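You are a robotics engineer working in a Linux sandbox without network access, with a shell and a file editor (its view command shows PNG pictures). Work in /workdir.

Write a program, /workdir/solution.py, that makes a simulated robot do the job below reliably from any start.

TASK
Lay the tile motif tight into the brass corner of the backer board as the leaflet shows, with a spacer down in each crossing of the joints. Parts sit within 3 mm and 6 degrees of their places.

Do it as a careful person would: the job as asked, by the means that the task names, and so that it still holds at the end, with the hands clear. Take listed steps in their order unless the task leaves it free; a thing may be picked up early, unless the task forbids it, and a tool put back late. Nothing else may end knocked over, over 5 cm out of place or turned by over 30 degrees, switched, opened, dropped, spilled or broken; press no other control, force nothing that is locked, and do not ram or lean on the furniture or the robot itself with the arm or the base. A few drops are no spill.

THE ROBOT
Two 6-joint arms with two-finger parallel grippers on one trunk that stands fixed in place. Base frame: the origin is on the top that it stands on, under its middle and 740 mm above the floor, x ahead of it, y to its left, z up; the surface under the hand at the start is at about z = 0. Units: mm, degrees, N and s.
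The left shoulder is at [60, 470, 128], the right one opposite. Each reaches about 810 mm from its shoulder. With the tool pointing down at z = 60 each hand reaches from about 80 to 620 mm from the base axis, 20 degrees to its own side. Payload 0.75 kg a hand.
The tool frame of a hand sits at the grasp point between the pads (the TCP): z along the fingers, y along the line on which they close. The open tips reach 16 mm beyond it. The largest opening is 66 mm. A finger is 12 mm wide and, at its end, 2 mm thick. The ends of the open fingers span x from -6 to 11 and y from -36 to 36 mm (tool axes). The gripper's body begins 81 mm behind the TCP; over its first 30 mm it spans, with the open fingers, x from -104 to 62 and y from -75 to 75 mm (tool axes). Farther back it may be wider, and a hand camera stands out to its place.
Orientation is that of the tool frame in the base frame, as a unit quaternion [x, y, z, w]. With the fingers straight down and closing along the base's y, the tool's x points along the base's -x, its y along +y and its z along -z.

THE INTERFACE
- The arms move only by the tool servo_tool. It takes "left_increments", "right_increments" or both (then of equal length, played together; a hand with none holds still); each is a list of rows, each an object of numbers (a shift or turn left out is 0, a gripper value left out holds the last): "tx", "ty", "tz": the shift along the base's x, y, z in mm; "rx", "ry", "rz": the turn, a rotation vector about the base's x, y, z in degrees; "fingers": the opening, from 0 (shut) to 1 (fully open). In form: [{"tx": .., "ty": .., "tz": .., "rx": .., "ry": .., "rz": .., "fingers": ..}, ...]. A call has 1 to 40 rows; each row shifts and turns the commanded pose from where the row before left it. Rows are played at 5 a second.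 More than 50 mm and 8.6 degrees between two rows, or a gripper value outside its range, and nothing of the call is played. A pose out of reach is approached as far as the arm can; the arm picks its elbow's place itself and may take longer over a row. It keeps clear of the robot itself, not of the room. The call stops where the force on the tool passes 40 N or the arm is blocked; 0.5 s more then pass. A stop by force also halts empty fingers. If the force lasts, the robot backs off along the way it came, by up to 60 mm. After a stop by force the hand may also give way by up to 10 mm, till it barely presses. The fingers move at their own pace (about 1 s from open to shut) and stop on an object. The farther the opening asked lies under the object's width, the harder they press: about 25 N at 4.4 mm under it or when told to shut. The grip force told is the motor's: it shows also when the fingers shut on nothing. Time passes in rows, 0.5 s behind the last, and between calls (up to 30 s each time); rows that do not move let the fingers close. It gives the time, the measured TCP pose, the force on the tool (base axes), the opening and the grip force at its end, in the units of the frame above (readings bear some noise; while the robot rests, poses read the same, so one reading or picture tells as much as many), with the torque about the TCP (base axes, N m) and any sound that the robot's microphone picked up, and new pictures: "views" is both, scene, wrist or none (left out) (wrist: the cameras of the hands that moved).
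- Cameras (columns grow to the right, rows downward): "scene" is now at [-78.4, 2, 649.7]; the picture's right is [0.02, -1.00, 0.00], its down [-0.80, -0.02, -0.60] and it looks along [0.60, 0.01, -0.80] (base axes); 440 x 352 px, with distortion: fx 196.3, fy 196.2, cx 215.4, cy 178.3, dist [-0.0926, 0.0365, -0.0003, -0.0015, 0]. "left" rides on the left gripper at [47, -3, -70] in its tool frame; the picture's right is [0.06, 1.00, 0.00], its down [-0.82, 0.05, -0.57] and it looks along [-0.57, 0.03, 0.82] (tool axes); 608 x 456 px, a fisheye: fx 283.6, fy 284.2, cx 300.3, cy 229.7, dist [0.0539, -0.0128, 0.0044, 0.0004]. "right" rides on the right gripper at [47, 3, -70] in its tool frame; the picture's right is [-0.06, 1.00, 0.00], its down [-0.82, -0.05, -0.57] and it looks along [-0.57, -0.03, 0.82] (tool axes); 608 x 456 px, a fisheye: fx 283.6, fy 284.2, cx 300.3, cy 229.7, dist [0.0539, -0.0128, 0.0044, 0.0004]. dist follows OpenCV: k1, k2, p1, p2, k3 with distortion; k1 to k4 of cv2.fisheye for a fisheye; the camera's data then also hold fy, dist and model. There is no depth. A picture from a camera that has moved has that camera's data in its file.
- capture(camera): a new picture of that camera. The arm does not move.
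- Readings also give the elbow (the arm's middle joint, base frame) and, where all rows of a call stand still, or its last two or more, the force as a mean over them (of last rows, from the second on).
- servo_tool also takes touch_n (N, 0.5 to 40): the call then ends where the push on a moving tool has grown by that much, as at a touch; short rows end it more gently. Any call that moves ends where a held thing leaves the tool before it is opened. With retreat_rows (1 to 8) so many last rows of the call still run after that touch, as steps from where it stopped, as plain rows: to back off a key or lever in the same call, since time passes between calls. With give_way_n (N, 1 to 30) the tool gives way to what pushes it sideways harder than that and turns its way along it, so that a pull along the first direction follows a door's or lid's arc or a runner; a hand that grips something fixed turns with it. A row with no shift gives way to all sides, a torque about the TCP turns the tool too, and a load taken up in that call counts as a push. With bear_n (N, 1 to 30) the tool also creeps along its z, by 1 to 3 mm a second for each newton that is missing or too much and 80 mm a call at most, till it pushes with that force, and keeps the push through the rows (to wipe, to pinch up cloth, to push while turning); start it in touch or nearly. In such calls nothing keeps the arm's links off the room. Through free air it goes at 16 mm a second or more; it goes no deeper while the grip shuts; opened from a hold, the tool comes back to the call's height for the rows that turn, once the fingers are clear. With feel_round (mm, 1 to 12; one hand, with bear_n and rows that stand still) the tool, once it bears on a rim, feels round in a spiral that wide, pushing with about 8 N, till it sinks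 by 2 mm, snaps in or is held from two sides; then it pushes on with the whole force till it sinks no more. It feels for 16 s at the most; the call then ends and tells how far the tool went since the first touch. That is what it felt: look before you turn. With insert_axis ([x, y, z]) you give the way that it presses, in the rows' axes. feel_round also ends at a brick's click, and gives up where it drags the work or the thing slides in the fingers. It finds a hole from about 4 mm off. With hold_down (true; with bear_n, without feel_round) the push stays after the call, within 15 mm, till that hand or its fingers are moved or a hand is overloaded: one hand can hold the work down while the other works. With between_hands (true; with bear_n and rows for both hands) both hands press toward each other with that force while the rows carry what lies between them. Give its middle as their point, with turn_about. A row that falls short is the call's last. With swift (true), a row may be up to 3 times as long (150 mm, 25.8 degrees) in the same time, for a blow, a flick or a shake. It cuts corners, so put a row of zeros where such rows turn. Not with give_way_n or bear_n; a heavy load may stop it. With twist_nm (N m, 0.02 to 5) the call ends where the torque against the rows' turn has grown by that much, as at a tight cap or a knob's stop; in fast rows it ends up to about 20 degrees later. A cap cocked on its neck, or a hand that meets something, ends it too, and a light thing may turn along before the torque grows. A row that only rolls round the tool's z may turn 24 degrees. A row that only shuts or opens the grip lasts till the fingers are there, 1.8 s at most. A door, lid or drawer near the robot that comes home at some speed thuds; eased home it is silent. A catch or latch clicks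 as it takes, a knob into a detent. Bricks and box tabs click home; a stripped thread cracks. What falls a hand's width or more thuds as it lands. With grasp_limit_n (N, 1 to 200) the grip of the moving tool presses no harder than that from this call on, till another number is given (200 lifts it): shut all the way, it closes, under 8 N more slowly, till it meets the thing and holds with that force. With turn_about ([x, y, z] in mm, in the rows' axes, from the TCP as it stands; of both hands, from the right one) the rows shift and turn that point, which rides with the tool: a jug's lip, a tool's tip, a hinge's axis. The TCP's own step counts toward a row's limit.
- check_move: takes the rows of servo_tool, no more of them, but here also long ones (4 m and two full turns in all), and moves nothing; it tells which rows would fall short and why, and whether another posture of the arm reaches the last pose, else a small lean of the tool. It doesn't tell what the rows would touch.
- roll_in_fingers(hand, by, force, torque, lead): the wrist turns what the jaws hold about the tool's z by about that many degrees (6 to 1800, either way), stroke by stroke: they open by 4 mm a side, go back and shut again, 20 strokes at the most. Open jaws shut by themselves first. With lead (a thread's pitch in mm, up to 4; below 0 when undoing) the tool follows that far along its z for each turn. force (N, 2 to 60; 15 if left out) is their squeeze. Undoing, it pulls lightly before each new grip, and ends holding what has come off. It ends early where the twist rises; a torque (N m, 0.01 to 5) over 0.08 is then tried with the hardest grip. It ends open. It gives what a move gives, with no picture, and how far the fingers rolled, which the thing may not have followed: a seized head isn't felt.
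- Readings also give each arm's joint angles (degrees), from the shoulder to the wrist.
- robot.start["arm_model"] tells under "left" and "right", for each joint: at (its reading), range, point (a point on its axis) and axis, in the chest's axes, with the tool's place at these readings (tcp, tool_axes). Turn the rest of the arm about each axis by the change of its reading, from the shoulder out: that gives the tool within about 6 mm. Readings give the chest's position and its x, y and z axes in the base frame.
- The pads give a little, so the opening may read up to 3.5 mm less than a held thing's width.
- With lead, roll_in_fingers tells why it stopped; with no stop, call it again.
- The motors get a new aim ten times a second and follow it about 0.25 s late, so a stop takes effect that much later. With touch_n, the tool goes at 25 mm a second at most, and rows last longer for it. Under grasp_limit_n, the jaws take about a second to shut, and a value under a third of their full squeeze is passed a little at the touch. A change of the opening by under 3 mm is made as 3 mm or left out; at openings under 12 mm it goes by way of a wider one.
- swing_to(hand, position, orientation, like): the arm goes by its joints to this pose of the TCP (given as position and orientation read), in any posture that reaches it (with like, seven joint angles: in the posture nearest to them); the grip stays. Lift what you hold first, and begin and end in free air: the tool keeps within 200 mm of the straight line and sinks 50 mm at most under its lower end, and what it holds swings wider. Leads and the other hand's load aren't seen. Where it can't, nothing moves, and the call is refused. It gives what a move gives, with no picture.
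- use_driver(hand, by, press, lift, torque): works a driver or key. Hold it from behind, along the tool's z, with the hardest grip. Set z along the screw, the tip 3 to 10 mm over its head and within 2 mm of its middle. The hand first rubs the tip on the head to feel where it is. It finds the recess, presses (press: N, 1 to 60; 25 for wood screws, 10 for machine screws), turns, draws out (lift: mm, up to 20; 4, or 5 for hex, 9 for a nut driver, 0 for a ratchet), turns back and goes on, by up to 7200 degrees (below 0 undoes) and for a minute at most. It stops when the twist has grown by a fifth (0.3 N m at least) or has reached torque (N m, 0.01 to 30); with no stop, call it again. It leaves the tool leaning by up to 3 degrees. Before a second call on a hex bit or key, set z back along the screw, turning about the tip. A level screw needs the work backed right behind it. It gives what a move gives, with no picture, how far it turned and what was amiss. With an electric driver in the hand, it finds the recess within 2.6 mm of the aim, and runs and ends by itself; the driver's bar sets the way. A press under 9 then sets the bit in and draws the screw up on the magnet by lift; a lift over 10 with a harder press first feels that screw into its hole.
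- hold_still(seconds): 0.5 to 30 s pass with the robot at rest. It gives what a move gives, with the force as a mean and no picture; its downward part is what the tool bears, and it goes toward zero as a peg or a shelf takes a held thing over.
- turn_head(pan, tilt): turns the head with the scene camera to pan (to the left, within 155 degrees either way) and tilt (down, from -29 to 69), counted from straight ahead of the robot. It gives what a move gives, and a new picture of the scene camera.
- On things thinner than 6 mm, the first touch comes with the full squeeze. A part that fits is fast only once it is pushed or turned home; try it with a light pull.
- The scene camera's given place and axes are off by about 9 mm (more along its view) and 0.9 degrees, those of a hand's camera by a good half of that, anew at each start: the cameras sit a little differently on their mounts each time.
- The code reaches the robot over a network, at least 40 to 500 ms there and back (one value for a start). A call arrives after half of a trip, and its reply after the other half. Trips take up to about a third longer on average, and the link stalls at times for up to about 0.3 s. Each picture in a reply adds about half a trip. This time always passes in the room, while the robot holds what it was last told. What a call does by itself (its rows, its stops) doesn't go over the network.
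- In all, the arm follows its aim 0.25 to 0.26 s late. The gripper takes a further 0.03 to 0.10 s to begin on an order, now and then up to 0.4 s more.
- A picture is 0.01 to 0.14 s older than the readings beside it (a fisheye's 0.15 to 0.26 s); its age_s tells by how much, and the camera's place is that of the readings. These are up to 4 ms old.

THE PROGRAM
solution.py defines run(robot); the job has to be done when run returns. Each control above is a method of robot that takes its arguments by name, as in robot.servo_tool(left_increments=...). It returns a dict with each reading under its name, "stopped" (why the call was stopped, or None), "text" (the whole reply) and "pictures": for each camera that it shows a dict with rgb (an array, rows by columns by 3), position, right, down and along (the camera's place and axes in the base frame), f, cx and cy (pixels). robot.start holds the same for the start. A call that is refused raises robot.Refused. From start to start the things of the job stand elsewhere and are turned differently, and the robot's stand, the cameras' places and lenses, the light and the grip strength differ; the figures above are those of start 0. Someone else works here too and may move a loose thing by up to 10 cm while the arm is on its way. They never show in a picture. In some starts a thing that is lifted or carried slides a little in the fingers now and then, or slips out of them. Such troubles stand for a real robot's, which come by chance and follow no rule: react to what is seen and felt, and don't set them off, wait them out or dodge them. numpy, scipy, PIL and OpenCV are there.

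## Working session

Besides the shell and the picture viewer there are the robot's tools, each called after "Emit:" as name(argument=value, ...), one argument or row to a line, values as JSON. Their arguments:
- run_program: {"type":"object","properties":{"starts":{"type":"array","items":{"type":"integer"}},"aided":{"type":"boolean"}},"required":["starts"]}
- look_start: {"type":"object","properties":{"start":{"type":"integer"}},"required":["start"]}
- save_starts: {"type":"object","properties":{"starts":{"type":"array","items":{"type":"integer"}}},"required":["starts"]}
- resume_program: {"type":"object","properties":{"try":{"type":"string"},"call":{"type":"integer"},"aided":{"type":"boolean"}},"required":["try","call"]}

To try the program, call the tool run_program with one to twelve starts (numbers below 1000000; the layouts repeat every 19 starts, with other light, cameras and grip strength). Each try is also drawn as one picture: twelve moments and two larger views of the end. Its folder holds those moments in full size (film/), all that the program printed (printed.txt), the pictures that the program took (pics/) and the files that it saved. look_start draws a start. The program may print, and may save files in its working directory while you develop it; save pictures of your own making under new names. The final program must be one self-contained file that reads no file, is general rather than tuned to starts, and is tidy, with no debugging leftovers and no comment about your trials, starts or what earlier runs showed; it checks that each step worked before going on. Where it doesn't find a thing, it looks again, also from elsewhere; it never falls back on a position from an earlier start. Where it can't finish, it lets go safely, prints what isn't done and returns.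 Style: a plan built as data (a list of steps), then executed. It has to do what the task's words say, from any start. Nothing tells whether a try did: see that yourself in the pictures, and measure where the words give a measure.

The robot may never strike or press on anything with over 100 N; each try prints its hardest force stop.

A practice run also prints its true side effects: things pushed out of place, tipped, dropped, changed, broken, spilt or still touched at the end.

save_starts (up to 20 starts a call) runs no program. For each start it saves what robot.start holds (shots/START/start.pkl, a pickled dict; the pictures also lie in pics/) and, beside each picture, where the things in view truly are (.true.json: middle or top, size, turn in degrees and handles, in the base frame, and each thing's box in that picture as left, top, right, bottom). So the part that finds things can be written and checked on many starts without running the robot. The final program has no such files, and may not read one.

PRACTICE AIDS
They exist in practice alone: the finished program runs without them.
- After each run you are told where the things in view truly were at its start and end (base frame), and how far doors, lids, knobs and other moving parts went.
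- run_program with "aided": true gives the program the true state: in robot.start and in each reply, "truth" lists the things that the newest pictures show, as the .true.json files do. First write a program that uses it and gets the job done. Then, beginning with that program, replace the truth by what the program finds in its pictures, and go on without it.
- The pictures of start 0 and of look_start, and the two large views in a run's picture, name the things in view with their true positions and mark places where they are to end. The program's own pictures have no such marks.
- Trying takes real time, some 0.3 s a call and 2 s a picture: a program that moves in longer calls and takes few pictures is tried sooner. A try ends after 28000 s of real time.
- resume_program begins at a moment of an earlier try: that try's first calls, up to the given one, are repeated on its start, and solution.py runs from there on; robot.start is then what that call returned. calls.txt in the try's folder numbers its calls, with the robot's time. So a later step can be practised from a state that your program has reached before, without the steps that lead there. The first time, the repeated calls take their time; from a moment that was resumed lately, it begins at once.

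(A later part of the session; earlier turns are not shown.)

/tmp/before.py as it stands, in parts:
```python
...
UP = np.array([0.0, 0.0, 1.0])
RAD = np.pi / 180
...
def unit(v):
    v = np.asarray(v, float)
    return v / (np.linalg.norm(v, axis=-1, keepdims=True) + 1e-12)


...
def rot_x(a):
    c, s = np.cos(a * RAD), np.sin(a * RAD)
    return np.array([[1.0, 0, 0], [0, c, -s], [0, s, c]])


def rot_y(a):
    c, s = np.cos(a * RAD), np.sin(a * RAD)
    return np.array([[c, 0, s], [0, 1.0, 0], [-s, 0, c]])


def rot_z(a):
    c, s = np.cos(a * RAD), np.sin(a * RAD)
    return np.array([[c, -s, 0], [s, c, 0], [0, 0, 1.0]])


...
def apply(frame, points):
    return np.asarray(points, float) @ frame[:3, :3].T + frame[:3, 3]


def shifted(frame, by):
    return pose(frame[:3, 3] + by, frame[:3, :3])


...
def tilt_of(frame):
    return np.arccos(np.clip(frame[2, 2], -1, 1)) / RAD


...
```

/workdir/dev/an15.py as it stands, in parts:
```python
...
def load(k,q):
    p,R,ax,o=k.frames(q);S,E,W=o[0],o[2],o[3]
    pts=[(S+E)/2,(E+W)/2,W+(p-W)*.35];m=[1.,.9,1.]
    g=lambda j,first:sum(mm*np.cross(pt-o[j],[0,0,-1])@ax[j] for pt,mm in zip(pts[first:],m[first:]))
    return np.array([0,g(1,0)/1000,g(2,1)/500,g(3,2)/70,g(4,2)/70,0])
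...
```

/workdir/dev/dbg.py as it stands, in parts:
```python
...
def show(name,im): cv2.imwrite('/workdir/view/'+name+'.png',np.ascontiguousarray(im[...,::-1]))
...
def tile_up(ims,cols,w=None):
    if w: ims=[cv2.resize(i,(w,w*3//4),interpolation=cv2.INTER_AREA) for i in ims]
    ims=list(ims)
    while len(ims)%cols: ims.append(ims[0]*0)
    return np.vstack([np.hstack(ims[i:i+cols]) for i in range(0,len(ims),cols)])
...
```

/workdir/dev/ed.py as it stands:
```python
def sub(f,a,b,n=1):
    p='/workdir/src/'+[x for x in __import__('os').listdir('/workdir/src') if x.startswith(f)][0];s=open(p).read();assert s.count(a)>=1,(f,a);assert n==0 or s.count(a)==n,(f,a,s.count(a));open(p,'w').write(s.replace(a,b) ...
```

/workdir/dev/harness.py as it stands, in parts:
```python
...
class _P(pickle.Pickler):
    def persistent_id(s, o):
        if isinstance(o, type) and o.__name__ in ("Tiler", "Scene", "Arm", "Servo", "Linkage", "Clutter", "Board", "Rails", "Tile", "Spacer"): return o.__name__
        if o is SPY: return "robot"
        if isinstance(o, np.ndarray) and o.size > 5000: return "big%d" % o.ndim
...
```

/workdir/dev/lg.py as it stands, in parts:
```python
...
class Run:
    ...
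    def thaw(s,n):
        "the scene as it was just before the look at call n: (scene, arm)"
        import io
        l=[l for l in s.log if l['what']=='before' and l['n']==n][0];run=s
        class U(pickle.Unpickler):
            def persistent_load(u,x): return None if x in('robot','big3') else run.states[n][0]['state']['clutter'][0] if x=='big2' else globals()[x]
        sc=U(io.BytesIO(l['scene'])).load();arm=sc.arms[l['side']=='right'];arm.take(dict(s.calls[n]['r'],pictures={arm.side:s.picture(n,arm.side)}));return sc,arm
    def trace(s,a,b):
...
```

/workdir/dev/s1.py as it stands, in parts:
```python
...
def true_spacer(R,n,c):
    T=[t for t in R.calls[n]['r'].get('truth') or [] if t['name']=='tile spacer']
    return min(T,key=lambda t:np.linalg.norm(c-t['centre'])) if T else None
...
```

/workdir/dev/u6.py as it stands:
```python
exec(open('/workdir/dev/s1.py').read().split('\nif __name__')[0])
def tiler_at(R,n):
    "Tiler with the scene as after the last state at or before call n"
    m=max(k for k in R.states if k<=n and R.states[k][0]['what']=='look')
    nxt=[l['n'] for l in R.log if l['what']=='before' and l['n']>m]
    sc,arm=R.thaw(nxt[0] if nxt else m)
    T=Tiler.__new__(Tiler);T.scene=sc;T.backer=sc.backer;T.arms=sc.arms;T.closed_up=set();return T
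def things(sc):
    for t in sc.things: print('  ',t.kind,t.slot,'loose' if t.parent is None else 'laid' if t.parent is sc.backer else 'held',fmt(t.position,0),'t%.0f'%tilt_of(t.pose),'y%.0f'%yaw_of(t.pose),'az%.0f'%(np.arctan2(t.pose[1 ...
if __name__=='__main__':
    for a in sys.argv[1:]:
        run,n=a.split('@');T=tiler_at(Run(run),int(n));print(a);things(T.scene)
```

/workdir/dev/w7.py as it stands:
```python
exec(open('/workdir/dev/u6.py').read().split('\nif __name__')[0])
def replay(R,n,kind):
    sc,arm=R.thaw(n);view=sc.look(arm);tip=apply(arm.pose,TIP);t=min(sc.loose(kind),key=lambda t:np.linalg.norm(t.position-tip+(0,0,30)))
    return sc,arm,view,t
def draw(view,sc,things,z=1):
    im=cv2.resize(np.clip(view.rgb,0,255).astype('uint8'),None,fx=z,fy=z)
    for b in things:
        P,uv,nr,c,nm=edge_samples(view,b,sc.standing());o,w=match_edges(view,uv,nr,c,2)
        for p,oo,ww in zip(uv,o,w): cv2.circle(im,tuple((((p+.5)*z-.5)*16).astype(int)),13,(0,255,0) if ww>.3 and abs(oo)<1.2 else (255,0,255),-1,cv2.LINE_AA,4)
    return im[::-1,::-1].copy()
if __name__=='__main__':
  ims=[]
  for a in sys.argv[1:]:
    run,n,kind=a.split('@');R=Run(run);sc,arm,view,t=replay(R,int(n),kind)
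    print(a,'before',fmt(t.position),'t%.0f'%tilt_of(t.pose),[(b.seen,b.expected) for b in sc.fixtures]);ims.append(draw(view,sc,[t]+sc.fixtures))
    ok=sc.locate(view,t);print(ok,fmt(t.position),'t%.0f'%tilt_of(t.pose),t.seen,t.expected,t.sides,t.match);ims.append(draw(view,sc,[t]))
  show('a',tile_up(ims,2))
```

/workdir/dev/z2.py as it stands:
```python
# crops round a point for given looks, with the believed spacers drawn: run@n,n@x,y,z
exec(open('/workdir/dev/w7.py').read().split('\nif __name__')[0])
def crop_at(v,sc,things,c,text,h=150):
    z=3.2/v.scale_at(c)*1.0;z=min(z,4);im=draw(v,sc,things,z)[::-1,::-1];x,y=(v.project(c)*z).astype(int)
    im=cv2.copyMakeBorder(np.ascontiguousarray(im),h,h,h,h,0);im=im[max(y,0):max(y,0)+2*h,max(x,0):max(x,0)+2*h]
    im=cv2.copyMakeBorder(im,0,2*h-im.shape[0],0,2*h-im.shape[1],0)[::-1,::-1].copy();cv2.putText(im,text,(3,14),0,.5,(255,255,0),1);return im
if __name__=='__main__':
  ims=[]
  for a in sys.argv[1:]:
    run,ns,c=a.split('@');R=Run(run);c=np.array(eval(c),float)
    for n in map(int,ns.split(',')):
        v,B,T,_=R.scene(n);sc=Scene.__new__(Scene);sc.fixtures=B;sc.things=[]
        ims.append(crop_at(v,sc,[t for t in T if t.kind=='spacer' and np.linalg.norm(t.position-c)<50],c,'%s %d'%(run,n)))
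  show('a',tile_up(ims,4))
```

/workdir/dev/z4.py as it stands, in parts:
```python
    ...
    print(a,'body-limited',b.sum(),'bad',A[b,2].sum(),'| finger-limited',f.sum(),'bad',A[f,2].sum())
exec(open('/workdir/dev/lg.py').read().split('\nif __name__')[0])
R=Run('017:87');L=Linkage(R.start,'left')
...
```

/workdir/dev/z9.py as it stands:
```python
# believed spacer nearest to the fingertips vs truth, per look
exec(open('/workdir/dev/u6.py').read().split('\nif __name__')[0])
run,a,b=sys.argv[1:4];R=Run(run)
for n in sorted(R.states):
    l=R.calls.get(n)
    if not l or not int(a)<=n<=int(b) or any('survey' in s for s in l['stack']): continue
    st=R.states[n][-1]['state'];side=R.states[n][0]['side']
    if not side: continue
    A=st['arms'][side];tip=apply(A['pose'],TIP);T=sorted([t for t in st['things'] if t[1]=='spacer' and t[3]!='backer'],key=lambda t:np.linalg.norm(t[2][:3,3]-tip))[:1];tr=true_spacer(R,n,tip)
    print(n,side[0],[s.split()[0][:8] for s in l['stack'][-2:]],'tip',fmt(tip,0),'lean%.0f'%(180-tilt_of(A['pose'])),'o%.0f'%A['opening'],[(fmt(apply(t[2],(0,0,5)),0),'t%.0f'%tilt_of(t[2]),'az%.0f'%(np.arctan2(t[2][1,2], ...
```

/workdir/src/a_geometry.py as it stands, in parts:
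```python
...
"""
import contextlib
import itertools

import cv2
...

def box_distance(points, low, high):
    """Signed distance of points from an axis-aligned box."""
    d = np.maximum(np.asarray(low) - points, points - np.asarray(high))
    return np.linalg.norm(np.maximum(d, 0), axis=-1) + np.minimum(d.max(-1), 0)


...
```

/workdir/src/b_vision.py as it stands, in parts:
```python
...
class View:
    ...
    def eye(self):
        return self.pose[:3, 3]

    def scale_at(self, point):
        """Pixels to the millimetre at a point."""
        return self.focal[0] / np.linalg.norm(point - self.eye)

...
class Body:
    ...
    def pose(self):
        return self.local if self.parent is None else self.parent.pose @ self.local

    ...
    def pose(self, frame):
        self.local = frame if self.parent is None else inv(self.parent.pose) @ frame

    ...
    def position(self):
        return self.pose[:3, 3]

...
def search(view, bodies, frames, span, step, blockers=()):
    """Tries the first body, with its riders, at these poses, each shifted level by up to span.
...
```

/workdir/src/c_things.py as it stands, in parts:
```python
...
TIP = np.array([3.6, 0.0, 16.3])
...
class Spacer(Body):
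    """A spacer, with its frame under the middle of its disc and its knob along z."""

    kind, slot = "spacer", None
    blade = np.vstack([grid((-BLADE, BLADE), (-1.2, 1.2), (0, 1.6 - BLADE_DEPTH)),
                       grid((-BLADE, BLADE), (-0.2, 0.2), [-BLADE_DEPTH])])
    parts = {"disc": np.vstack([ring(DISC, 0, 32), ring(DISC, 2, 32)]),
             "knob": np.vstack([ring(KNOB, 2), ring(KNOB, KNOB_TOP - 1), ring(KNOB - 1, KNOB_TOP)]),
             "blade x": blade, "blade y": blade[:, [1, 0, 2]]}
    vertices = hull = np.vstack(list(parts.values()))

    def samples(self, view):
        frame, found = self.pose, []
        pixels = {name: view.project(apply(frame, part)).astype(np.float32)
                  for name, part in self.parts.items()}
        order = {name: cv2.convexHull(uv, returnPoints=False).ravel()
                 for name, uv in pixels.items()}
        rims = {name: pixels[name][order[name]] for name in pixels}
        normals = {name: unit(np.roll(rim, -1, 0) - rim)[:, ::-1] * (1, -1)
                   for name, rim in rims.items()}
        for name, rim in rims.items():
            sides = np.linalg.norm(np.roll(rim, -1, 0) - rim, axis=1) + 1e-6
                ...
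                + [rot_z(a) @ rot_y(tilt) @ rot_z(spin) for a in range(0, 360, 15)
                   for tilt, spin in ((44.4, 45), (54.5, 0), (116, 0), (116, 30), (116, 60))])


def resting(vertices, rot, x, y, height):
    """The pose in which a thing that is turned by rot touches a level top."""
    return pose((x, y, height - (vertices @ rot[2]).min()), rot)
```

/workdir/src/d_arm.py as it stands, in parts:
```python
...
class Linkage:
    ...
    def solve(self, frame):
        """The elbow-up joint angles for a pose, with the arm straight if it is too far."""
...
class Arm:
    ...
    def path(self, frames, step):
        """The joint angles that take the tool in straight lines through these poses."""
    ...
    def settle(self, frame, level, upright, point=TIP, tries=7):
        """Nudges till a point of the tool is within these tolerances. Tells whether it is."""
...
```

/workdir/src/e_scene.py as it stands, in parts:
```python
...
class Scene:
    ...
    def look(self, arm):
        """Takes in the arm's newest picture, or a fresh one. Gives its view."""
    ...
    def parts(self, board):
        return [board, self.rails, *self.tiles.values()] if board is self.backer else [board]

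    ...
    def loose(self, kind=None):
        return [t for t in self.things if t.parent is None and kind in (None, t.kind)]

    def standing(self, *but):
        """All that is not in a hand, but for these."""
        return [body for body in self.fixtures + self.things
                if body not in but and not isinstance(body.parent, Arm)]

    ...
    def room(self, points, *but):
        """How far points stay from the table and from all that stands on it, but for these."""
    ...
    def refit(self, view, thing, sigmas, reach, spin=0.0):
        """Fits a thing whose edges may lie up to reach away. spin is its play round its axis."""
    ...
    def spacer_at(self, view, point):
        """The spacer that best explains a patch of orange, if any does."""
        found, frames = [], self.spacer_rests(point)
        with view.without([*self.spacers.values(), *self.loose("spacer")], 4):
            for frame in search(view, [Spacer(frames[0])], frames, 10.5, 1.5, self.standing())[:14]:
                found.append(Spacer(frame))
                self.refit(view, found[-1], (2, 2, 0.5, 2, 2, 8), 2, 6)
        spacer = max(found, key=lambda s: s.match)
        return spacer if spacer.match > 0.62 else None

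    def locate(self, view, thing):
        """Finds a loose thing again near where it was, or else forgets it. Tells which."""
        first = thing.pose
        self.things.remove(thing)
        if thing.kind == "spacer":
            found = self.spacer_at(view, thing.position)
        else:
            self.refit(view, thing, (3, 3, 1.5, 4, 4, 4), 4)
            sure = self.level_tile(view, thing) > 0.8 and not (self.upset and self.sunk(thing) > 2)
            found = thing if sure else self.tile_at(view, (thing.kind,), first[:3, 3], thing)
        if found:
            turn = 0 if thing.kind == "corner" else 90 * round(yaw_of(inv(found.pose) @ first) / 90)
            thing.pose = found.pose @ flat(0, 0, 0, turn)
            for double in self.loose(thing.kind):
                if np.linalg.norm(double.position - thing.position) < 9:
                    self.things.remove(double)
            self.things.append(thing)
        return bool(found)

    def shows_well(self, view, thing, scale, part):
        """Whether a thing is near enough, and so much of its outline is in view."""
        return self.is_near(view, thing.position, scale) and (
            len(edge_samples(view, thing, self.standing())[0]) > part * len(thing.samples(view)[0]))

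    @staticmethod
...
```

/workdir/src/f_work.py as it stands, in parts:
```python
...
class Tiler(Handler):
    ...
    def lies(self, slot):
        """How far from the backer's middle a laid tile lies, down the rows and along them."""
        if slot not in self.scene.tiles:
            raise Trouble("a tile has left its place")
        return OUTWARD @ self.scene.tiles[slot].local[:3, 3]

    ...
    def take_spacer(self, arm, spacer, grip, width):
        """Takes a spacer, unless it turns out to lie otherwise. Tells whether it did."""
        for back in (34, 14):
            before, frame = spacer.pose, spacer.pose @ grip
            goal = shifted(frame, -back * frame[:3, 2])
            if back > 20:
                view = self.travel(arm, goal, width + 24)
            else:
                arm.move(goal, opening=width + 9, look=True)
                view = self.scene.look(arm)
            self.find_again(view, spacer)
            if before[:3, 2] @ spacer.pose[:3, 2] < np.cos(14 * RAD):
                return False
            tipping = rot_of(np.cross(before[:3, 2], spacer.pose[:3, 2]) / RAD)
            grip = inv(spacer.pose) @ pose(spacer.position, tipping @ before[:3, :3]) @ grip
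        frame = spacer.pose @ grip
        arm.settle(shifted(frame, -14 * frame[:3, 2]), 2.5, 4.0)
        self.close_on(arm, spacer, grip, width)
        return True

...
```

```bash
cd /workdir; cat > /tmp/e1.py <<'EOF'
exec(open('/workdir/dev/ed.py').read())
sub('a','import contextlib\nimport itertools','import contextlib\nimport copy\nimport itertools')
sub('a','''def box_distance(''','''def meeting(starts, ends):
    """The point nearest to the lines through these points, and near their ends if they run alike."""
    rays = unit(np.subtract(ends, starts))
    across = 1.01 * np.eye(3) - rays[:, :, None] * rays[:, None]
    return np.linalg.solve(across.sum(0), np.einsum("nij,nj->i", across, ends))


def box_distance(''')
sub('c','''    vertices = hull = np.vstack(list(parts.values()))

''','''    vertices = hull = np.vstack(list(parts.values()))
    # The near views that have shown it since it was last touched, each with the pose it gave.
    sightings = ()

''')
sub('c','''(116, 30), (116, 60))])
''','''(116, 30), (116, 60))])
# In a hole or a joint it can be turned in any way.
SPACER_TURNS = [rot_z(a) @ rot_y(tilt) @ rot_z(spin) for tilt in range(10, 180, 16)
                for a in np.arange(0, 360, 17 / np.sin(tilt * RAD)) for spin in (0, 45)]
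''')
sub('e','''                self.refit(view, found[-1], (2, 2, 0.5, 2, 2, 8), 2, 6)
        spacer = max(found, key=lambda s: s.match)
        return spacer if spacer.match > 0.62 else None
''','''                self.refit(view, found[-1], (2, 2, 0.5, 2, 2, 8), 2, 6)
            spacer = max(found, key=lambda s: s.match)
            if view.scale_at(point) > 1.5:
                spacer.sightings = ((copy.copy(view), spacer.pose),)
        return spacer if spacer.match > 0.62 else None

    def reconcile(self, spacer):
        """Fits a spacer to its last views at once, however it lies, if they disagree about it."""
        views, frames = zip(*spacer.sightings)
        axes = np.array(frames)[:, :3, 2]
        if (axes @ axes.T).min() > np.cos(14 * RAD):
            return
        middle = meeting([view.eye for view in views], [apply(frame, 4 * UP) for frame in frames])
        frames = [pose(middle - 4 * rot[:, 2], rot) for rot in SPACER_TURNS]
        found = [(self.fit_in_turn(views, spacer.pose, [0.3])[0] + 0.02, spacer.pose)]
        for view in views:
            found += [self.fit_in_turn(views, frame, [8, 4, 0.3])
                      for frame in search(view, [Spacer(np.eye(4))], frames, 3, 1.5, self.standing())[:4]]
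        spacer.pose = max(found, key=lambda pair: pair[0])[1]

    def fit_in_turn(self, views, frame, plays):
        """Fits a spacer to each view, once for each play in its turn. Gives its match and pose."""
        spacer, matches = Spacer(frame), []
        for play, view in itertools.product(plays, views):
            self.refit(view, spacer, [1.2] * 3 + [play] * 3, 2)
            matches.append(spacer.match)
        return np.mean(matches[-len(views):]), spacer.pose
''')
EOF
python3 /tmp/e1.py
cat > dev/z10.py <<'EOF'
# multi-view spacer fit on given looks: run@n,n,n@x,y,z
exec(open('/workdir/dev/z2.py').read().split('\nif __name__')[0])
import time
def desc(P): return '%s t%.0f az%.0f'%(fmt(apply(P,(0,0,5))),tilt_of(P),np.arctan2(P[1,2],P[0,2])/RAD)
if __name__=='__main__':
  ims=[]
  for a in sys.argv[1:]:
    run,ns,c=a.split('@');R=Run(run);c=np.array(eval(c),float);S=()
    for n in map(int,ns.split(',')):
        sc,arm=R.thaw(n);v=sc.look(arm)
        for t in sc.loose('spacer'):
            if np.linalg.norm(t.position-c)<25: sc.things.remove(t)
        t=sc.spacer_at(v,c);tr=true_spacer(R,n,c)
        if not t: print(n,None);continue
        S=t.sightings=S[-3:]+t.sightings;one=desc(t.pose);t0=time.process_time()
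        if len(S)>2: sc.reconcile(t)
        print(run,n,one,'->',desc(t.pose),'%.1fs'%(time.process_time()-t0),tr and (tr['centre'],tr['tilt']))
        ims.append(crop_at(v,sc,[t],c,'%s %d'%(run,n)))
  show('a',tile_up(ims,4))
EOF
python3 dev/z10.py 019:96@290,291,292,293,294,295@326,37,47 019:99@391,392,393,394,395,396@456,-275,28
```

```text
019:96 290 (325.0 35.5 49.2) t40 az-132 -> (325.0 35.5 49.2) t40 az-132 0.0s ([326.0, 37.0, 47.0], 29)
019:96 291 (327.3 37.5 48.1) t0 az27 -> (327.3 37.5 48.1) t0 az27 0.0s ([326.0, 37.0, 47.0], 29)
019:96 292 (327.9 39.7 48.6) t39 az-103 -> (327.7 37.4 47.5) t29 az-105 4.4s ([326.0, 37.0, 47.0], 29)
019:96 293 (327.0 37.7 46.2) t112 az-84 -> (327.1 36.8 47.4) t29 az-105 6.9s ([326.0, 37.0, 47.0], 29)
019:96 294 (327.5 38.8 48.0) t0 az26 -> (327.0 36.6 47.5) t29 az-103 6.5s ([326.0, 37.0, 47.0], 29)
019:96 295 (327.7 39.3 48.4) t38 az-103 -> (327.5 37.4 47.5) t29 az-105 6.2s ([326.0, 37.0, 47.0], 29)
019:99 391 (448.7 -276.7 36.6) t44 az-146 -> (448.7 -276.7 36.6) t44 az-146 0.0s ([459.0, -273.0, 28.0], 77)
019:99 392 (451.2 -275.3 34.1) t118 az-88 -> (451.2 -275.3 34.1) t118 az-88 0.0s ([459.0, -273.0, 28.0], 77)
019:99 393 (454.8 -279.5 37.3) t54 az131 -> (454.1 -275.4 27.4) t76 az136 4.4s ([459.0, -273.0, 28.0], 77)
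019:99 394 (454.9 -278.1 37.1) t56 az136 -> (454.2 -275.5 27.6) t76 az135 6.6s ([459.0, -273.0, 28.0], 77)
019:99 395 (453.6 -273.4 33.8) t118 az-0 -> (454.4 -275.8 27.6) t75 az136 7.1s ([459.0, -273.0, 28.0], 77)
019:99 396 (459.4 -276.2 37.2) t58 az127 -> (453.7 -275.8 27.0) t77 az135 7.1s ([459.0, -273.0, 28.0], 77)
```

```bash
cd /workdir; cat > /tmp/e1.py <<'EOF'
exec(open('/workdir/dev/ed.py').read())
s=open('/workdir/src/e_scene.py').read()
a=s.index('    def reconcile(');b=s.index('    def fit_in_turn(')
sub('e',s[a:b],'''    def reconcile(self, known, spacer):
        """Where its last views disagree about a spacer, fits it to them all, however it lies."""
        known.sightings = [(view, frame) for view, frame in [*known.sightings, *spacer.sightings]
                           if np.linalg.norm(frame[:2, 3] - spacer.position[:2]) < 25][-4:]
        axes = np.array([frame[:3, 2] for _, frame in known.sightings])
        if len(axes) < 3 or (axes @ axes.T).min() > np.cos(14 * RAD):
            return
        views, frames = zip(*known.sightings)
        middle = meeting([view.eye for view in views], [apply(frame, 4 * UP) for frame in frames])
        frames = [pose(middle - 4 * rot[:, 2], rot) for rot in SPACER_TURNS]
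        found = [(self.fit_in_turn(views, spacer.pose, [0.3])[0] + 0.02, spacer.pose)]
        for view in views:
            for frame in search(view, [spacer], frames, 3, 1.5, self.standing())[:4]:
                found.append(self.fit_in_turn(views, frame, [8, 4, 0.3]))
        spacer.pose = max(found, key=lambda pair: pair[0])[1]

''')
sub('e','spacer.sightings = ((copy.copy(view), spacer.pose),)','spacer.sightings = [(copy.copy(view), spacer.pose)]')
sub('e','''            found = self.spacer_at(view, thing.position)
        else:''','''            found = self.spacer_at(view, thing.position)
            if found:
                self.reconcile(thing, found)
        else:''')
sub('f','''        arm.settle(shifted(frame, -14 * frame[:3, 2]), 2.5, 4.0)
''','''        arm.settle(shifted(frame, -14 * frame[:3, 2]), 2.5, 4.0)
        spacer.sightings = ()
''')
sub('a','''"""The point nearest to the lines through these points, and near their ends if they run alike."""''','''"""Where the lines through these points meet best: near their ends, if they run alike."""''')
EOF
python3 /tmp/e1.py
python3 - <<'EOF'
import re
p='/workdir/dev/harness.py';s=open(p).read()
s=s.replace('"Tile", "Spacer"): return o.__name__','"Tile", "Spacer"): return o.__name__\n        if isinstance(o, View): return "view"')
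open(p,'w').write(s)
p='/workdir/dev/lg.py';s=open(p).read()
s=s.replace("x in('robot','big3')","x in('robot','big3','view')").replace(".load();arm=",".load()\n        for t in sc.things: t.sightings=()\n        arm=")
open(p,'w').write(s)
EOF
cat > dev/z11.py <<'EOF'
# replay all locates of loose spacers with sightings carried along; report where the multi-view fit ran
exec(open('/workdir/dev/z10.py').read().split('\nif __name__')[0])
for d in sorted(sum([glob.glob('/workdir/runs/%s_start*'%r) for r in sys.argv[1:]],[])):
    if not os.path.exists(d+'/log.pkl'): continue
    R=Run(d.split('/')[-1]);S=[];runs=tot=0
    for n in sorted(R.calls):
        l=R.calls[n];st=' '.join(l['stack'])
        if 'close_on' in st: S=[]
        if 'fetch_spacer' not in st or n not in R.states or 'close_on' in st: continue
        loc=[x for x in R.states[n] if x['what']=='locate' and 'find_again' in ' '.join(x['stack'])]
        if not loc or not [x for x in R.log if x['what']=='before' and x['n']==n]: continue
        try: sc,arm=R.thaw(n)
        except Exception as e: print(d,n,e);break
        if arm.held: continue
        tip=apply(arm.pose,TIP+(0,0,25));L=sc.loose('spacer')
        if not L: continue
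        t=min(L,key=lambda t:np.linalg.norm(t.position-tip));v=sc.look(arm);t.sightings=S;t0=time.process_time()
        ok=sc.locate(v,t);S=list(t.sightings);tr=true_spacer(R,n,t.position);tot+=1
        if ok and S and tr:
            one=S[-1][1];ax=np.array([f[:3,2] for _,f in S])
            if len(S)>2 and (ax@ax.T).min()<np.cos(14*RAD):
                runs+=1;print(d[-11:],n,len(S),desc(one),'->',desc(t.pose),'true',tr['centre'],tr['tilt'],'BAD' if abs(tilt_of(t.pose)-tr['tilt'])>8 else '','was bad' if abs(tilt_of(one)-tr['tilt'])>8 else '',flush=True)
                if runs>7: break
    print(d[-11:],'looks',tot,'multi',runs,flush=True)
EOF
(timeout 560 python3 dev/z11.py 019 > /tmp/z11a.txt 2>&1 &) ; timeout 560 python3 dev/z11.py 018 > /tmp/z11b.txt 2>&1; cat /tmp/z11a.txt /tmp/z11b.txt | cut -c1-170
```

```text
019_start87 looks 28 multi 0
019_start92 looks 44 multi 0
019_start93 382 3 (363.2 -141.1 20.9) t180 az-36 -> (363.2 -140.0 22.7) t32 az90 true [364.0, -140.0, 23.0] 33  was bad
019_start93 383 4 (363.8 -141.2 20.8) t180 az-79 -> (363.5 -140.0 22.6) t32 az90 true [364.0, -140.0, 23.0] 33  was bad
019_start93 421 3 (280.4 -135.2 10.1) t116 az107 -> (282.0 -140.0 12.9) t43 az-60 true [282.0, -140.0, 13.0] 44  was bad
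019_start93 422 4 (282.0 -140.0 12.9) t43 az-58 -> (282.0 -140.0 12.9) t43 az-58 true [282.0, -140.0, 13.0] 44  
019_start93 423 4 (282.4 -139.7 13.0) t44 az-48 -> (282.1 -140.0 13.2) t43 az-58 true [282.0, -140.0, 13.0] 44  
019_start93 424 4 (281.8 -140.2 13.0) t44 az-65 -> (282.1 -140.0 12.9) t45 az-58 true [282.0, -140.0, 13.0] 44  
019_start93 looks 37 multi 6
019_start95 394 3 (322.5 -148.3 22.8) t179 az21 -> (321.1 -151.9 26.3) t51 az-114 true [320.0, -148.0, 26.0] 51  was bad
019_start95 395 4 (323.8 -149.3 23.0) t178 az82 -> (321.3 -151.5 26.0) t51 az-116 true [320.0, -148.0, 26.0] 51  was bad
019_start95 396 4 (322.8 -149.1 23.3) t177 az112 -> (321.2 -151.5 25.6) t53 az-114 true [320.0, -148.0, 26.0] 51  was bad
019_start95 454 3 (273.6 23.3 49.1) t41 az-90 -> (273.8 24.5 48.0) t30 az-83 true [273.0, 28.0, 47.0] 30  was bad
019_start95 455 4 (274.1 25.7 45.9) t118 az-107 -> (274.1 24.9 47.9) t30 az-83 true [273.0, 28.0, 47.0] 30  was bad
019_start95 456 4 (273.5 22.9 48.2) t44 az-93 -> (274.1 25.2 46.7) t30 az-84 true [273.0, 28.0, 47.0] 30  was bad
019_start95 457 4 (270.7 26.1 49.5) t55 az173 -> (273.6 24.9 47.7) t30 az-84 true [273.0, 28.0, 47.0] 30  was bad
019_start95 458 4 (274.1 26.5 47.9) t0 az52 -> (274.3 24.8 47.7) t29 az-84 true [273.0, 28.0, 47.0] 30  was bad
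019_start95 looks 32 multi 8
019_start96 292 3 (328.1 40.0 48.8) t39 az-102 -> (327.7 37.4 47.5) t29 az-105 true [326.0, 37.0, 47.0] 29  was bad
019_start96 293 4 (327.1 37.6 46.2) t112 az-83 -> (327.1 36.8 47.4) t29 az-105 true [326.0, 37.0, 47.0] 29  was bad
019_start96 294 4 (327.5 38.8 48.0) t0 az6 -> (327.0 36.6 47.5) t29 az-103 true [326.0, 37.0, 47.0] 29  was bad
019_start96 295 4 (327.7 39.3 48.4) t38 az-103 -> (327.5 37.4 47.5) t29 az-105 true [326.0, 37.0, 47.0] 29  was bad
019_start96 296 4 (327.0 37.8 46.4) t110 az-84 -> (327.0 36.9 47.5) t29 az-105 true [326.0, 37.0, 47.0] 29  was bad
019_start96 298 4 (326.1 34.3 48.5) t43 az-110 -> (326.7 37.2 46.9) t30 az-106 true [326.0, 37.0, 47.0] 29  was bad
019_start96 300 4 (329.2 38.1 48.7) t44 az15 -> (327.3 36.8 47.8) t29 az-105 true [326.0, 37.0, 47.0] 29  was bad
019_start96 301 4 (327.4 39.0 48.0) t1 az178 -> (326.8 36.7 48.1) t28 az-105 true [326.0, 37.0, 47.0] 29  was bad
019_start96 looks 12 multi 8
018_start84 looks 34 multi 0
018_start86 looks 42 multi 0
018_start87 looks 22 multi 0
018_start89 409 3 (317.6 95.0 48.7) t44 az69 -> (316.2 90.9 48.4) t10 az107 true [314.0, 89.0, 48.0] 10  was bad
018_start89 410 4 (315.6 91.7 46.3) t117 az135 -> (316.0 91.4 48.3) t10 az108 true [314.0, 89.0, 48.0] 10  was bad
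018_start89 411 4 (313.4 93.9 49.4) t56 az-31 -> (316.4 91.4 48.2) t11 az106 true [314.0, 89.0, 48.0] 10  was bad
018_start89 412 4 (315.9 90.4 48.4) t1 az144 -> (315.6 91.2 48.9) t10 az109 true [314.0, 89.0, 48.0] 10  was bad
018_start89 413 4 (316.2 91.6 48.1) t3 az119 -> (315.5 90.7 48.6) t11 az106 true [314.0, 89.0, 48.0] 10  
018_start89 414 4 (316.7 92.3 47.9) t1 az138 -> (315.7 90.8 48.6) t12 az107 true [314.0, 89.0, 48.0] 10  was bad
018_start89 looks 28 multi 6
018_start92 303 3 (347.4 -351.5 28.6) t0 az165 -> (347.4 -351.5 28.6) t0 az165 true [350.0, -349.0, 29.0] 0  
018_start92 looks 25 multi 1
018_start93 looks 0 multi 0
018_start94 looks 26 multi 0
018_start95 387 3 (429.1 -255.8 36.4) t39 az-150 -> (432.2 -254.0 28.0) t179 az104 true [431.0, -252.0, 36.0] 0 BAD was bad
018_start95 388 4 (428.3 -255.5 36.3) t44 az-159 -> (432.2 -254.0 27.8) t179 az18 true [431.0, -252.0, 36.0] 0 BAD was bad
018_start95 389 4 (432.2 -254.0 35.9) t0 az-156 -> (432.2 -254.0 35.9) t0 az-156 true [431.0, -252.0, 36.0] 0  
018_start95 390 4 (432.4 -253.7 35.8) t0 az-172 -> (432.4 -253.7 35.8) t0 az-172 true [431.0, -252.0, 36.0] 0  
018_start95 391 4 (432.5 -253.7 35.9) t0 az-157 -> (432.5 -253.7 35.9) t0 az-157 true [431.0, -252.0, 36.0] 0  
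018_start95 looks 56 multi 5
```

```bash
cd /workdir; python3 dev/z9.py 018:95 378 392 | cut -c1-200; python3 dev/z9.py 019:92 345 440 | cut -c1-200;  python3 dev/z10.py 018:95@385,386,387,388@431,-253,33 019:92@348,349,370,371@330,-150,13
```

```text
380 r ['take_spa', 'close_on'] tip (490 -243 42) lean31 o11 [('(489 -242 41)', 't51', 'az-50', 'm0.97')] ('(488 -241 43)', 54)
381 r ['travel', 'cruise'] tip (437 -244 70) lean0 o11 [('(437 -245 68)', 't20', 'az60', 'm0.98')] ('(435 -244 69)', 23)
382 r ['fetch_sp', 'set_down'] tip (436 -247 47) lean0 o11 [('(436 -247 45)', 't20', 'az59', 'm0.96')] ('(435 -246 46)', 23)
383 r ['fetch_sp', 'set_down'] tip (436 -247 42) lean1 o11 [('(436 -247 39)', 't19', 'az61', 'm0.95')] ('(435 -246 40)', 22)
385 r ['set_down', 'let_go'] tip (435 -247 62) lean1 o24 [('(430 -256 36)', 't40', 'az-133', 'm0.95')] ('(431 -252 36)', 0)
386 r ['travel', 'cruise'] tip (427 -259 72) lean1 o36 [('(435 -252 36)', 't39', 'az36', 'm0.95')] ('(431 -252 36)', 0)
387 r ['travel', 'cruise'] tip (437 -250 70) lean2 o36 [('(429 -256 36)', 't39', 'az-150', 'm0.95')] ('(431 -252 36)', 0)
388 r ['travel', 'cruise'] tip (428 -254 65) lean3 o50 [('(428 -256 36)', 't44', 'az-159', 'm0.95')] ('(431 -252 36)', 0)
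389 r ['fetch_sp', 'take_spa'] tip (428 -254 44) lean10 o35 [('(432 -254 36)', 't0', 'az-156', 'm0.95')] ('(431 -252 36)', 0)
390 r ['travel', 'cruise'] tip (419 -238 63) lean40 o35 [('(432 -254 36)', 't0', 'az-172', 'm0.95')] ('(431 -252 36)', 0)
391 r ['fetch_sp', 'take_spa'] tip (428 -248 48) lean40 o21 [('(433 -254 36)', 't0', 'az-157', 'm0.95')] ('(431 -252 36)', 0)
345 r ['fetch_sp', 'take_spa'] tip (310 -161 19) lean34 o35 [('(313 -160 11)', 't117', 'az137', 'm0.90')] ('(314 -158 10)', 117)
365 r ['travel', 'cruise'] tip (314 -152 62) lean15 o66 [('(313 -159 10)', 't117', 'az137', 'm0.90')] ('(314 -158 10)', 117)
366 r ['travel', 'cruise'] tip (344 -155 62) lean15 o66 [('(349 -163 10)', 't118', 'az159', 'm0.93')] ('(350 -161 10)', 117)
367 r ['travel', 'cruise'] tip (304 -155 38) lean25 o50 [('(313 -159 11)', 't116', 'az137', 'm0.90')] ('(314 -158 10)', 117)
368 r ['fetch_sp', 'take_spa'] tip (312 -160 21) lean24 o35 [('(313 -159 11)', 't116', 'az137', 'm0.90')] ('(314 -158 10)', 117)
388 r ['travel', 'cruise'] tip (343 -153 60) lean15 o66 [('(348 -163 10)', 't116', 'az158', 'm0.93')] ('(350 -161 10)', 117)
389 r ['travel', 'cruise'] tip (301 -163 60) lean15 o66 [('(313 -160 11)', 't117', 'az136', 'm0.90')] ('(314 -158 10)', 117)
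390 r ['travel', 'cruise'] tip (339 -161 39) lean24 o50 [('(349 -163 11)', 't117', 'az158', 'm0.93')] ('(350 -161 10)', 117)
391 r ['fetch_sp', 'take_spa'] tip (347 -164 21) lean25 o35 [('(349 -163 11)', 't117', 'az158', 'm0.93')] ('(350 -161 10)', 117)
411 r ['travel', 'cruise'] tip (343 -154 59) lean15 o66 [('(349 -163 10)', 't119', 'az160', 'm0.93')] ('(350 -161 10)', 117)
412 r ['travel', 'cruise'] tip (302 -164 61) lean15 o66 [('(313 -159 10)', 't117', 'az137', 'm0.90')] ('(314 -158 10)', 117)
413 r ['travel', 'cruise'] tip (301 -155 37) lean34 o50 [('(313 -159 11)', 't116', 'az137', 'm0.90')] ('(314 -158 10)', 117)
414 r ['fetch_sp', 'take_spa'] tip (312 -159 21) lean32 o35 [('(313 -159 11)', 't116', 'az137', 'm0.90')] ('(314 -158 10)', 117)
434 r ['travel', 'cruise'] tip (344 -154 61) lean15 o66 [('(348 -163 10)', 't118', 'az159', 'm0.93')] ('(350 -161 10)', 117)
435 r ['travel', 'cruise'] tip (316 -151 60) lean15 o66 [('(313 -160 10)', 't117', 'az137', 'm0.90')] ('(314 -158 10)', 117)
436 r ['travel', 'cruise'] tip (337 -162 36) lean26 o50 [('(349 -163 11)', 't116', 'az158', 'm0.93')] ('(350 -161 10)', 117)
437 r ['fetch_sp', 'take_spa'] tip (347 -162 22) lean24 o35 [('(349 -163 10)', 't116', 'az158', 'm0.93')] ('(350 -161 10)', 117)Traceback (most recent call last):
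  File "/workdir/dev/z10.py", line 15, in <module>
    S=t.sightings=S[-3:]+t.sightings;one=desc(t.pose);t0=time.process_time()
                  ~~~~~~^~~~~~~~~~~~
TypeError: can only concatenate tuple (not "list") to tuple
```

```bash
cd /workdir; python3 - <<'EOF'
p='/workdir/dev/z10.py';s=open(p).read()
s=s.replace("S=t.sightings=S[-3:]+t.sightings;one=","one=").replace("if len(S)>2: sc.reconcile(t)","sc.reconcile(K,t)").replace("S=()","K=Spacer(np.eye(4))").replace("one=desc(t.pose)","one=desc(t.pose)+' m%.2f'%t.match")
open(p,'w').write(s)
EOF
python3 dev/z10.py 018:95@385,386,387,388@431,-253,33 019:92@367,368,390,391@330,-160,13;python3 dev/lg.py tr 019:92 343 353 | cut -c1-200
```

```text
018:95 385 (429.9 -256.5 36.2) t40 az-132 m0.98 -> (429.9 -256.5 36.2) t40 az-132 0.0s ([431.0, -252.0, 36.0], 0)
018:95 386 (434.7 -251.8 36.4) t39 az42 m0.98 -> (434.7 -251.8 36.4) t39 az42 0.0s ([431.0, -252.0, 36.0], 0)
018:95 387 (429.1 -256.0 36.5) t39 az-148 m0.97 -> (432.2 -254.0 28.0) t179 az105 4.3s ([431.0, -252.0, 36.0], 0)
018:95 388 (428.5 -255.8 36.3) t44 az-154 m0.97 -> (432.2 -254.0 27.9) t179 az17 6.4s ([431.0, -252.0, 36.0], 0)
019:92 367 (313.3 -159.5 10.5) t116 az137 m0.72 -> (313.3 -159.5 10.5) t116 az137 0.0s ([314.0, -158.0, 10.0], 117)
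019:92 368 (313.2 -159.4 10.6) t116 az137 m0.78 -> (313.2 -159.4 10.6) t116 az137 0.0s ([314.0, -158.0, 10.0], 117)
019:92 390 (314.0 -158.2 10.3) t116 az150 m0.65 -> (314.0 -158.2 10.3) t116 az150 0.0s ([314.0, -158.0, 10.0], 117)
019:92 391 (313.5 -159.6 10.6) t117 az138 m0.88 -> (313.5 -159.6 10.6) t117 az138 0.0s ([314.0, -158.0, 10.0], 117)
343 r cruise r8 o66.0 g0 F(-5 -5 0) tip(132.4 4.1 60.6) B71/73 sp/l(141.6 13.0 12.5) y13.1 t115.7 45/45 m0.93
344 r cruise r16 o50.0 g0 F(0 0 3) tip(135.7 -41.3 35.5) B82/107 sp/l(141.5 -23.5 12.8) y30.6 t117.4 36/42 m0.90
345 r take_spac r4 o35.0 g0 F(-0 1 3) tip(139.9 -30.2 19.2) B44/82 sp/l(141.6 -23.5 13.0) y32.2 t117.0 36/42 m0.90
346 r close_on r5 o33.0 g0 F(-11 -3 21) 
347 r close_on r4 o32.8 g0 F(-14 -11 17) 
348 r close_on r4 o32.8 g0 F(-13 -8 16) 
349 r close_on r4 o32.8 g0 F(-12 -7 16) 
350 r close_on r4 o32.8 g0 F(-12 -7 16) 
351 r close_on r4 o32.8 g0 F(-13 -8 18) 
352 r close_on r4 o32.8 g0 F(-12 -7 17) 
353 r close_on r4 o32.8 g0 F(-12 -8 16) tip(140.0 -27.3 15.9) B44/82 sp/l(141.6 -23.5 13.0) y32.2 t117.0 36/42 m0.90
   !! the fingers do not get down round a spacer part
```

View /workdir/view/a.png

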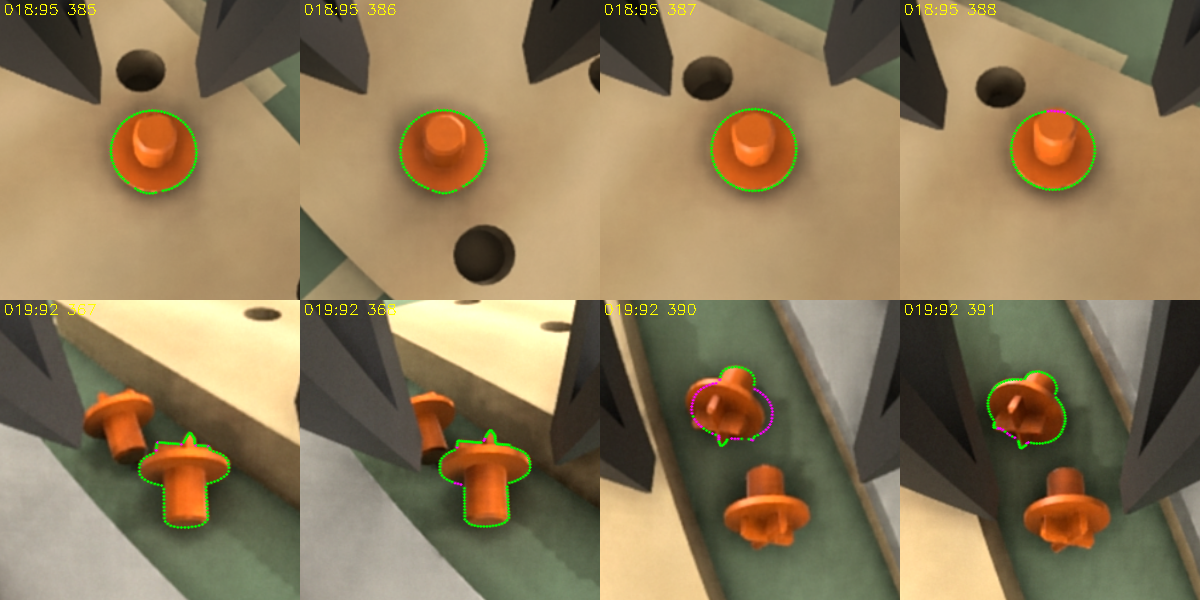

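```bash
cd /workdir; cat > /tmp/e1.py <<'EOF'
exec(open('/workdir/dev/ed.py').read())
sub('e','''        """Fits a spacer to each view, once for each play in its turn. Gives its match and pose."""''','''        """Fits a spacer to the views, once for each play in its turn. Gives its credit and pose."""''')
sub('e','''        return np.mean(matches[-len(views):]), spacer.pose
''','''        sunk = max(-self.room(apply(spacer.pose, spacer.hull)), 0)
        return np.mean(matches[-len(views):]) - sunk / 300, spacer.pose
''')
EOF
python3 /tmp/e1.py; python3 dev/z10.py 018:95@385,386,387,388@431,-253,33 019:96@290,291,292,293@326,37,47 019:99@391,392,393,394@456,-275,28
(timeout 500 python3 dev/z11.py 017 015 > /tmp/z11a.txt 2>&1 &) ; timeout 500 python3 dev/z11.py 014 013 > /tmp/z11b.txt 2>&1; cat /tmp/z11a.txt /tmp/z11b.txt | cut -c1-170
```

```text
018:95 385 (429.9 -256.5 36.2) t40 az-132 m0.98 -> (429.9 -256.5 36.2) t40 az-132 0.0s ([431.0, -252.0, 36.0], 0)
018:95 386 (434.7 -251.8 36.4) t39 az42 m0.98 -> (434.7 -251.8 36.4) t39 az42 0.0s ([431.0, -252.0, 36.0], 0)
018:95 387 (429.1 -256.0 36.5) t39 az-148 m0.97 -> (432.2 -254.0 28.0) t179 az105 4.4s ([431.0, -252.0, 36.0], 0)
018:95 388 (428.5 -255.8 36.3) t44 az-154 m0.97 -> (432.2 -254.0 27.9) t179 az17 6.6s ([431.0, -252.0, 36.0], 0)
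019:96 290 (325.0 35.5 49.2) t40 az-132 m0.81 -> (325.0 35.5 49.2) t40 az-132 0.0s ([326.0, 37.0, 47.0], 29)
019:96 291 (327.3 37.5 48.1) t0 az27 m0.85 -> (327.3 37.5 48.1) t0 az27 0.0s ([326.0, 37.0, 47.0], 29)
019:96 292 (327.9 39.7 48.6) t39 az-103 m0.85 -> (327.7 37.4 47.5) t29 az-105 4.2s ([326.0, 37.0, 47.0], 29)
019:96 293 (327.0 37.7 46.2) t112 az-84 m0.80 -> (327.1 36.8 47.4) t29 az-105 6.5s ([326.0, 37.0, 47.0], 29)
019:99 391 (448.7 -276.7 36.6) t44 az-146 m0.73 -> (448.7 -276.7 36.6) t44 az-146 0.0s ([459.0, -273.0, 28.0], 77)
019:99 392 (451.2 -275.3 34.1) t118 az-88 m0.69 -> (451.2 -275.3 34.1) t118 az-88 0.0s ([459.0, -273.0, 28.0], 77)
019:99 393 (454.8 -279.5 37.3) t54 az131 m0.66 -> (454.1 -275.4 27.4) t76 az136 4.2s ([459.0, -273.0, 28.0], 77)
019:99 394 (454.9 -278.1 37.1) t56 az136 m0.72 -> (454.2 -275.5 27.6) t76 az135 6.0s ([459.0, -273.0, 28.0], 77)
015_start57 looks 0 multi 0
015_start58 looks 0 multi 0
015_start59 looks 0 multi 0
015_start60 looks 0 multi 0
015_start61 looks 0 multi 0
015_start62 looks 0 multi 0
015_start63 looks 0 multi 0
015_start64 looks 0 multi 0
015_start65 looks 0 multi 0
015_start66 looks 0 multi 0
015_start67 looks 0 multi 0
015_start69 looks 0 multi 0
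017_start82 looks 32 multi 0
017_start83 looks 29 multi 0
017_start84 looks 30 multi 0
017_start85 looks 31 multi 0
017_start86 looks 35 multi 0
017_start87 356 3 (348.5 39.0 48.8) t41 az145 -> (350.1 36.0 42.6) t153 az-123 true [350.0, 43.0, 48.0] 28 BAD was bad
017_start87 357 4 (351.3 37.0 48.0) t2 az14 -> (350.8 35.8 42.2) t152 az-121 true [350.0, 43.0, 48.0] 28 BAD was bad
017_start87 358 4 (350.7 36.8 48.1) t2 az16 -> (352.2 38.7 49.3) t27 az59 true [350.0, 43.0, 48.0] 28  was bad
017_start87 359 4 (354.2 35.9 49.2) t36 az-24 -> (350.7 35.8 42.3) t152 az-120 true [350.0, 43.0, 48.0] 28 BAD was bad
017_start87 360 4 (354.6 37.1 49.8) t51 az-23 -> (352.4 39.2 49.1) t28 az58 true [350.0, 43.0, 48.0] 28  was bad
017_start87 361 4 (354.5 37.6 48.8) t46 az-15 -> (352.3 39.3 49.2) t27 az58 true [350.0, 43.0, 48.0] 28  was bad
017_start87 362 4 (354.6 37.3 48.9) t45 az-13 -> (352.5 39.5 49.1) t28 az58 true [350.0, 43.0, 48.0] 28  was bad
017_start87 looks 65 multi 7

019_start99 311 3 (376.1 -277.8 28.7) t0 az-4 -> (376.1 -277.8 28.7) t0 az-4 true [382.0, -275.0, 29.0] 0  
013_start19 looks 9 multi 0
013_start20 looks 8 multi 0
013_start23 looks 14 multi 0
013_start24 looks 15 multi 0
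013_start25 looks 16 multi 0
013_start26 looks 15 multi 0
013_start27 looks 14 multi 0
013_start28 looks 12 multi 0
013_start29 looks 23 multi 0
013_start30 looks 0 multi 0
013_start36 looks 13 multi 0
013_start37 looks 12 multi 0
014_start40 looks 8 multi 0
014_start41 looks 8 multi 0
014_start42 looks 14 multi 0
014_start47 looks 13 multi 0
014_start49 looks 6 multi 0
014_start50 270 3 (456.5 -278.6 28.4) t0 az-115 -> (456.5 -278.6 28.4) t0 az-115 true [462.0, -275.0, 29.0] 0  
014_start50 looks 13 multi 1
014_start51 looks 9 multi 0
014_start52 looks 8 multi 0
014_start53 looks 0 multi 0
014_start54 looks 9 multi 0
014_start55 looks 0 multi 0
014_start56 looks 13 multi 0
```

```bash
cd /workdir; cat > /tmp/e1.py <<'EOF'
exec(open('/workdir/dev/ed.py').read())
sub('e','''        spacer.pose = max(found, key=lambda pair: pair[0])[1]

    def fit_in''','''        upturned = max(found, key=lambda pair: pair[0])[1] @ pose(2 * UP, rot_x(180))
        found.append(self.fit_in_turn(views, upturned, [4, 0.3]))
        spacer.pose = max(found, key=lambda pair: pair[0])[1]

    def fit_in''')
EOF
python3 /tmp/e1.py; python3 dev/z10.py 018:95@385,386,387,388@431,-253,33 017:87@354,355,356,357,358,359@351,38,48 019:99@391,392,393,394@456,-275,28; cat /tmp/z11a.txt | tail -12 | cut -c1-170
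```

```text
018:95 385 (429.9 -256.5 36.2) t40 az-132 m0.98 -> (429.9 -256.5 36.2) t40 az-132 0.0s ([431.0, -252.0, 36.0], 0)
018:95 386 (434.7 -251.8 36.4) t39 az42 m0.98 -> (434.7 -251.8 36.4) t39 az42 0.0s ([431.0, -252.0, 36.0], 0)
018:95 387 (429.1 -256.0 36.5) t39 az-148 m0.97 -> (432.2 -254.1 36.0) t1 az-79 4.6s ([431.0, -252.0, 36.0], 0)
018:95 388 (428.5 -255.8 36.3) t44 az-154 m0.97 -> (432.1 -254.1 35.9) t0 az-112 6.9s ([431.0, -252.0, 36.0], 0)
017:87 354 (354.8 41.1 49.8) t54 az49 m0.92 -> (354.8 41.1 49.8) t54 az49 0.0s ([350.0, 43.0, 48.0], 28)
017:87 355 (351.7 36.6 48.2) t1 az116 m0.85 -> (351.7 36.6 48.2) t1 az116 0.0s ([350.0, 43.0, 48.0], 28)
017:87 356 (348.6 39.4 48.9) t43 az138 m0.91 -> (352.1 39.1 49.5) t28 az58 4.5s ([350.0, 43.0, 48.0], 28)
017:87 357 (351.3 37.0 48.0) t2 az5 m0.90 -> (352.7 39.0 48.9) t29 az59 6.4s ([350.0, 43.0, 48.0], 28)
017:87 358 (350.7 36.8 48.1) t2 az21 m0.91 -> (352.3 38.8 49.5) t28 az60 6.7s ([350.0, 43.0, 48.0], 28)
017:87 359 (354.2 35.9 49.1) t37 az-21 m0.93 -> (352.5 39.0 49.2) t28 az59 6.6s ([350.0, 43.0, 48.0], 28)
019:99 391 (448.7 -276.7 36.6) t44 az-146 m0.73 -> (448.7 -276.7 36.6) t44 az-146 0.0s ([459.0, -273.0, 28.0], 77)
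019:99 392 (451.2 -275.3 34.1) t118 az-88 m0.69 -> (451.2 -275.3 34.1) t118 az-88 0.0s ([459.0, -273.0, 28.0], 77)
019:99 393 (454.8 -279.5 37.3) t54 az131 m0.66 -> (454.1 -275.4 27.4) t76 az136 4.4s ([459.0, -273.0, 28.0], 77)
019:99 394 (454.9 -278.1 37.1) t56 az136 m0.72 -> (454.2 -275.5 27.6) t76 az135 6.6s ([459.0, -273.0, 28.0], 77)
017_start86 looks 35 multi 0
017_start87 356 3 (348.5 39.0 48.8) t41 az145 -> (350.1 36.0 42.6) t153 az-123 true [350.0, 43.0, 48.0] 28 BAD was bad
017_start87 357 4 (351.3 37.0 48.0) t2 az14 -> (350.8 35.8 42.2) t152 az-121 true [350.0, 43.0, 48.0] 28 BAD was bad
017_start87 358 4 (350.7 36.8 48.1) t2 az16 -> (352.2 38.7 49.3) t27 az59 true [350.0, 43.0, 48.0] 28  was bad
017_start87 359 4 (354.2 35.9 49.2) t36 az-24 -> (350.7 35.8 42.3) t152 az-120 true [350.0, 43.0, 48.0] 28 BAD was bad
017_start87 360 4 (354.6 37.1 49.8) t51 az-23 -> (352.4 39.2 49.1) t28 az58 true [350.0, 43.0, 48.0] 28  was bad
017_start87 361 4 (354.5 37.6 48.8) t46 az-15 -> (352.3 39.3 49.2) t27 az58 true [350.0, 43.0, 48.0] 28  was bad
017_start87 362 4 (354.6 37.3 48.9) t45 az-13 -> (352.5 39.5 49.1) t28 az58 true [350.0, 43.0, 48.0] 28  was bad
017_start87 looks 65 multi 7
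017_start88 looks 30 multi 0

019_start99 311 3 (376.1 -277.8 28.7) t0 az-4 -> (376.1 -277.8 28.7) t0 az-4 true [382.0, -275.0, 29.0] 0  
```

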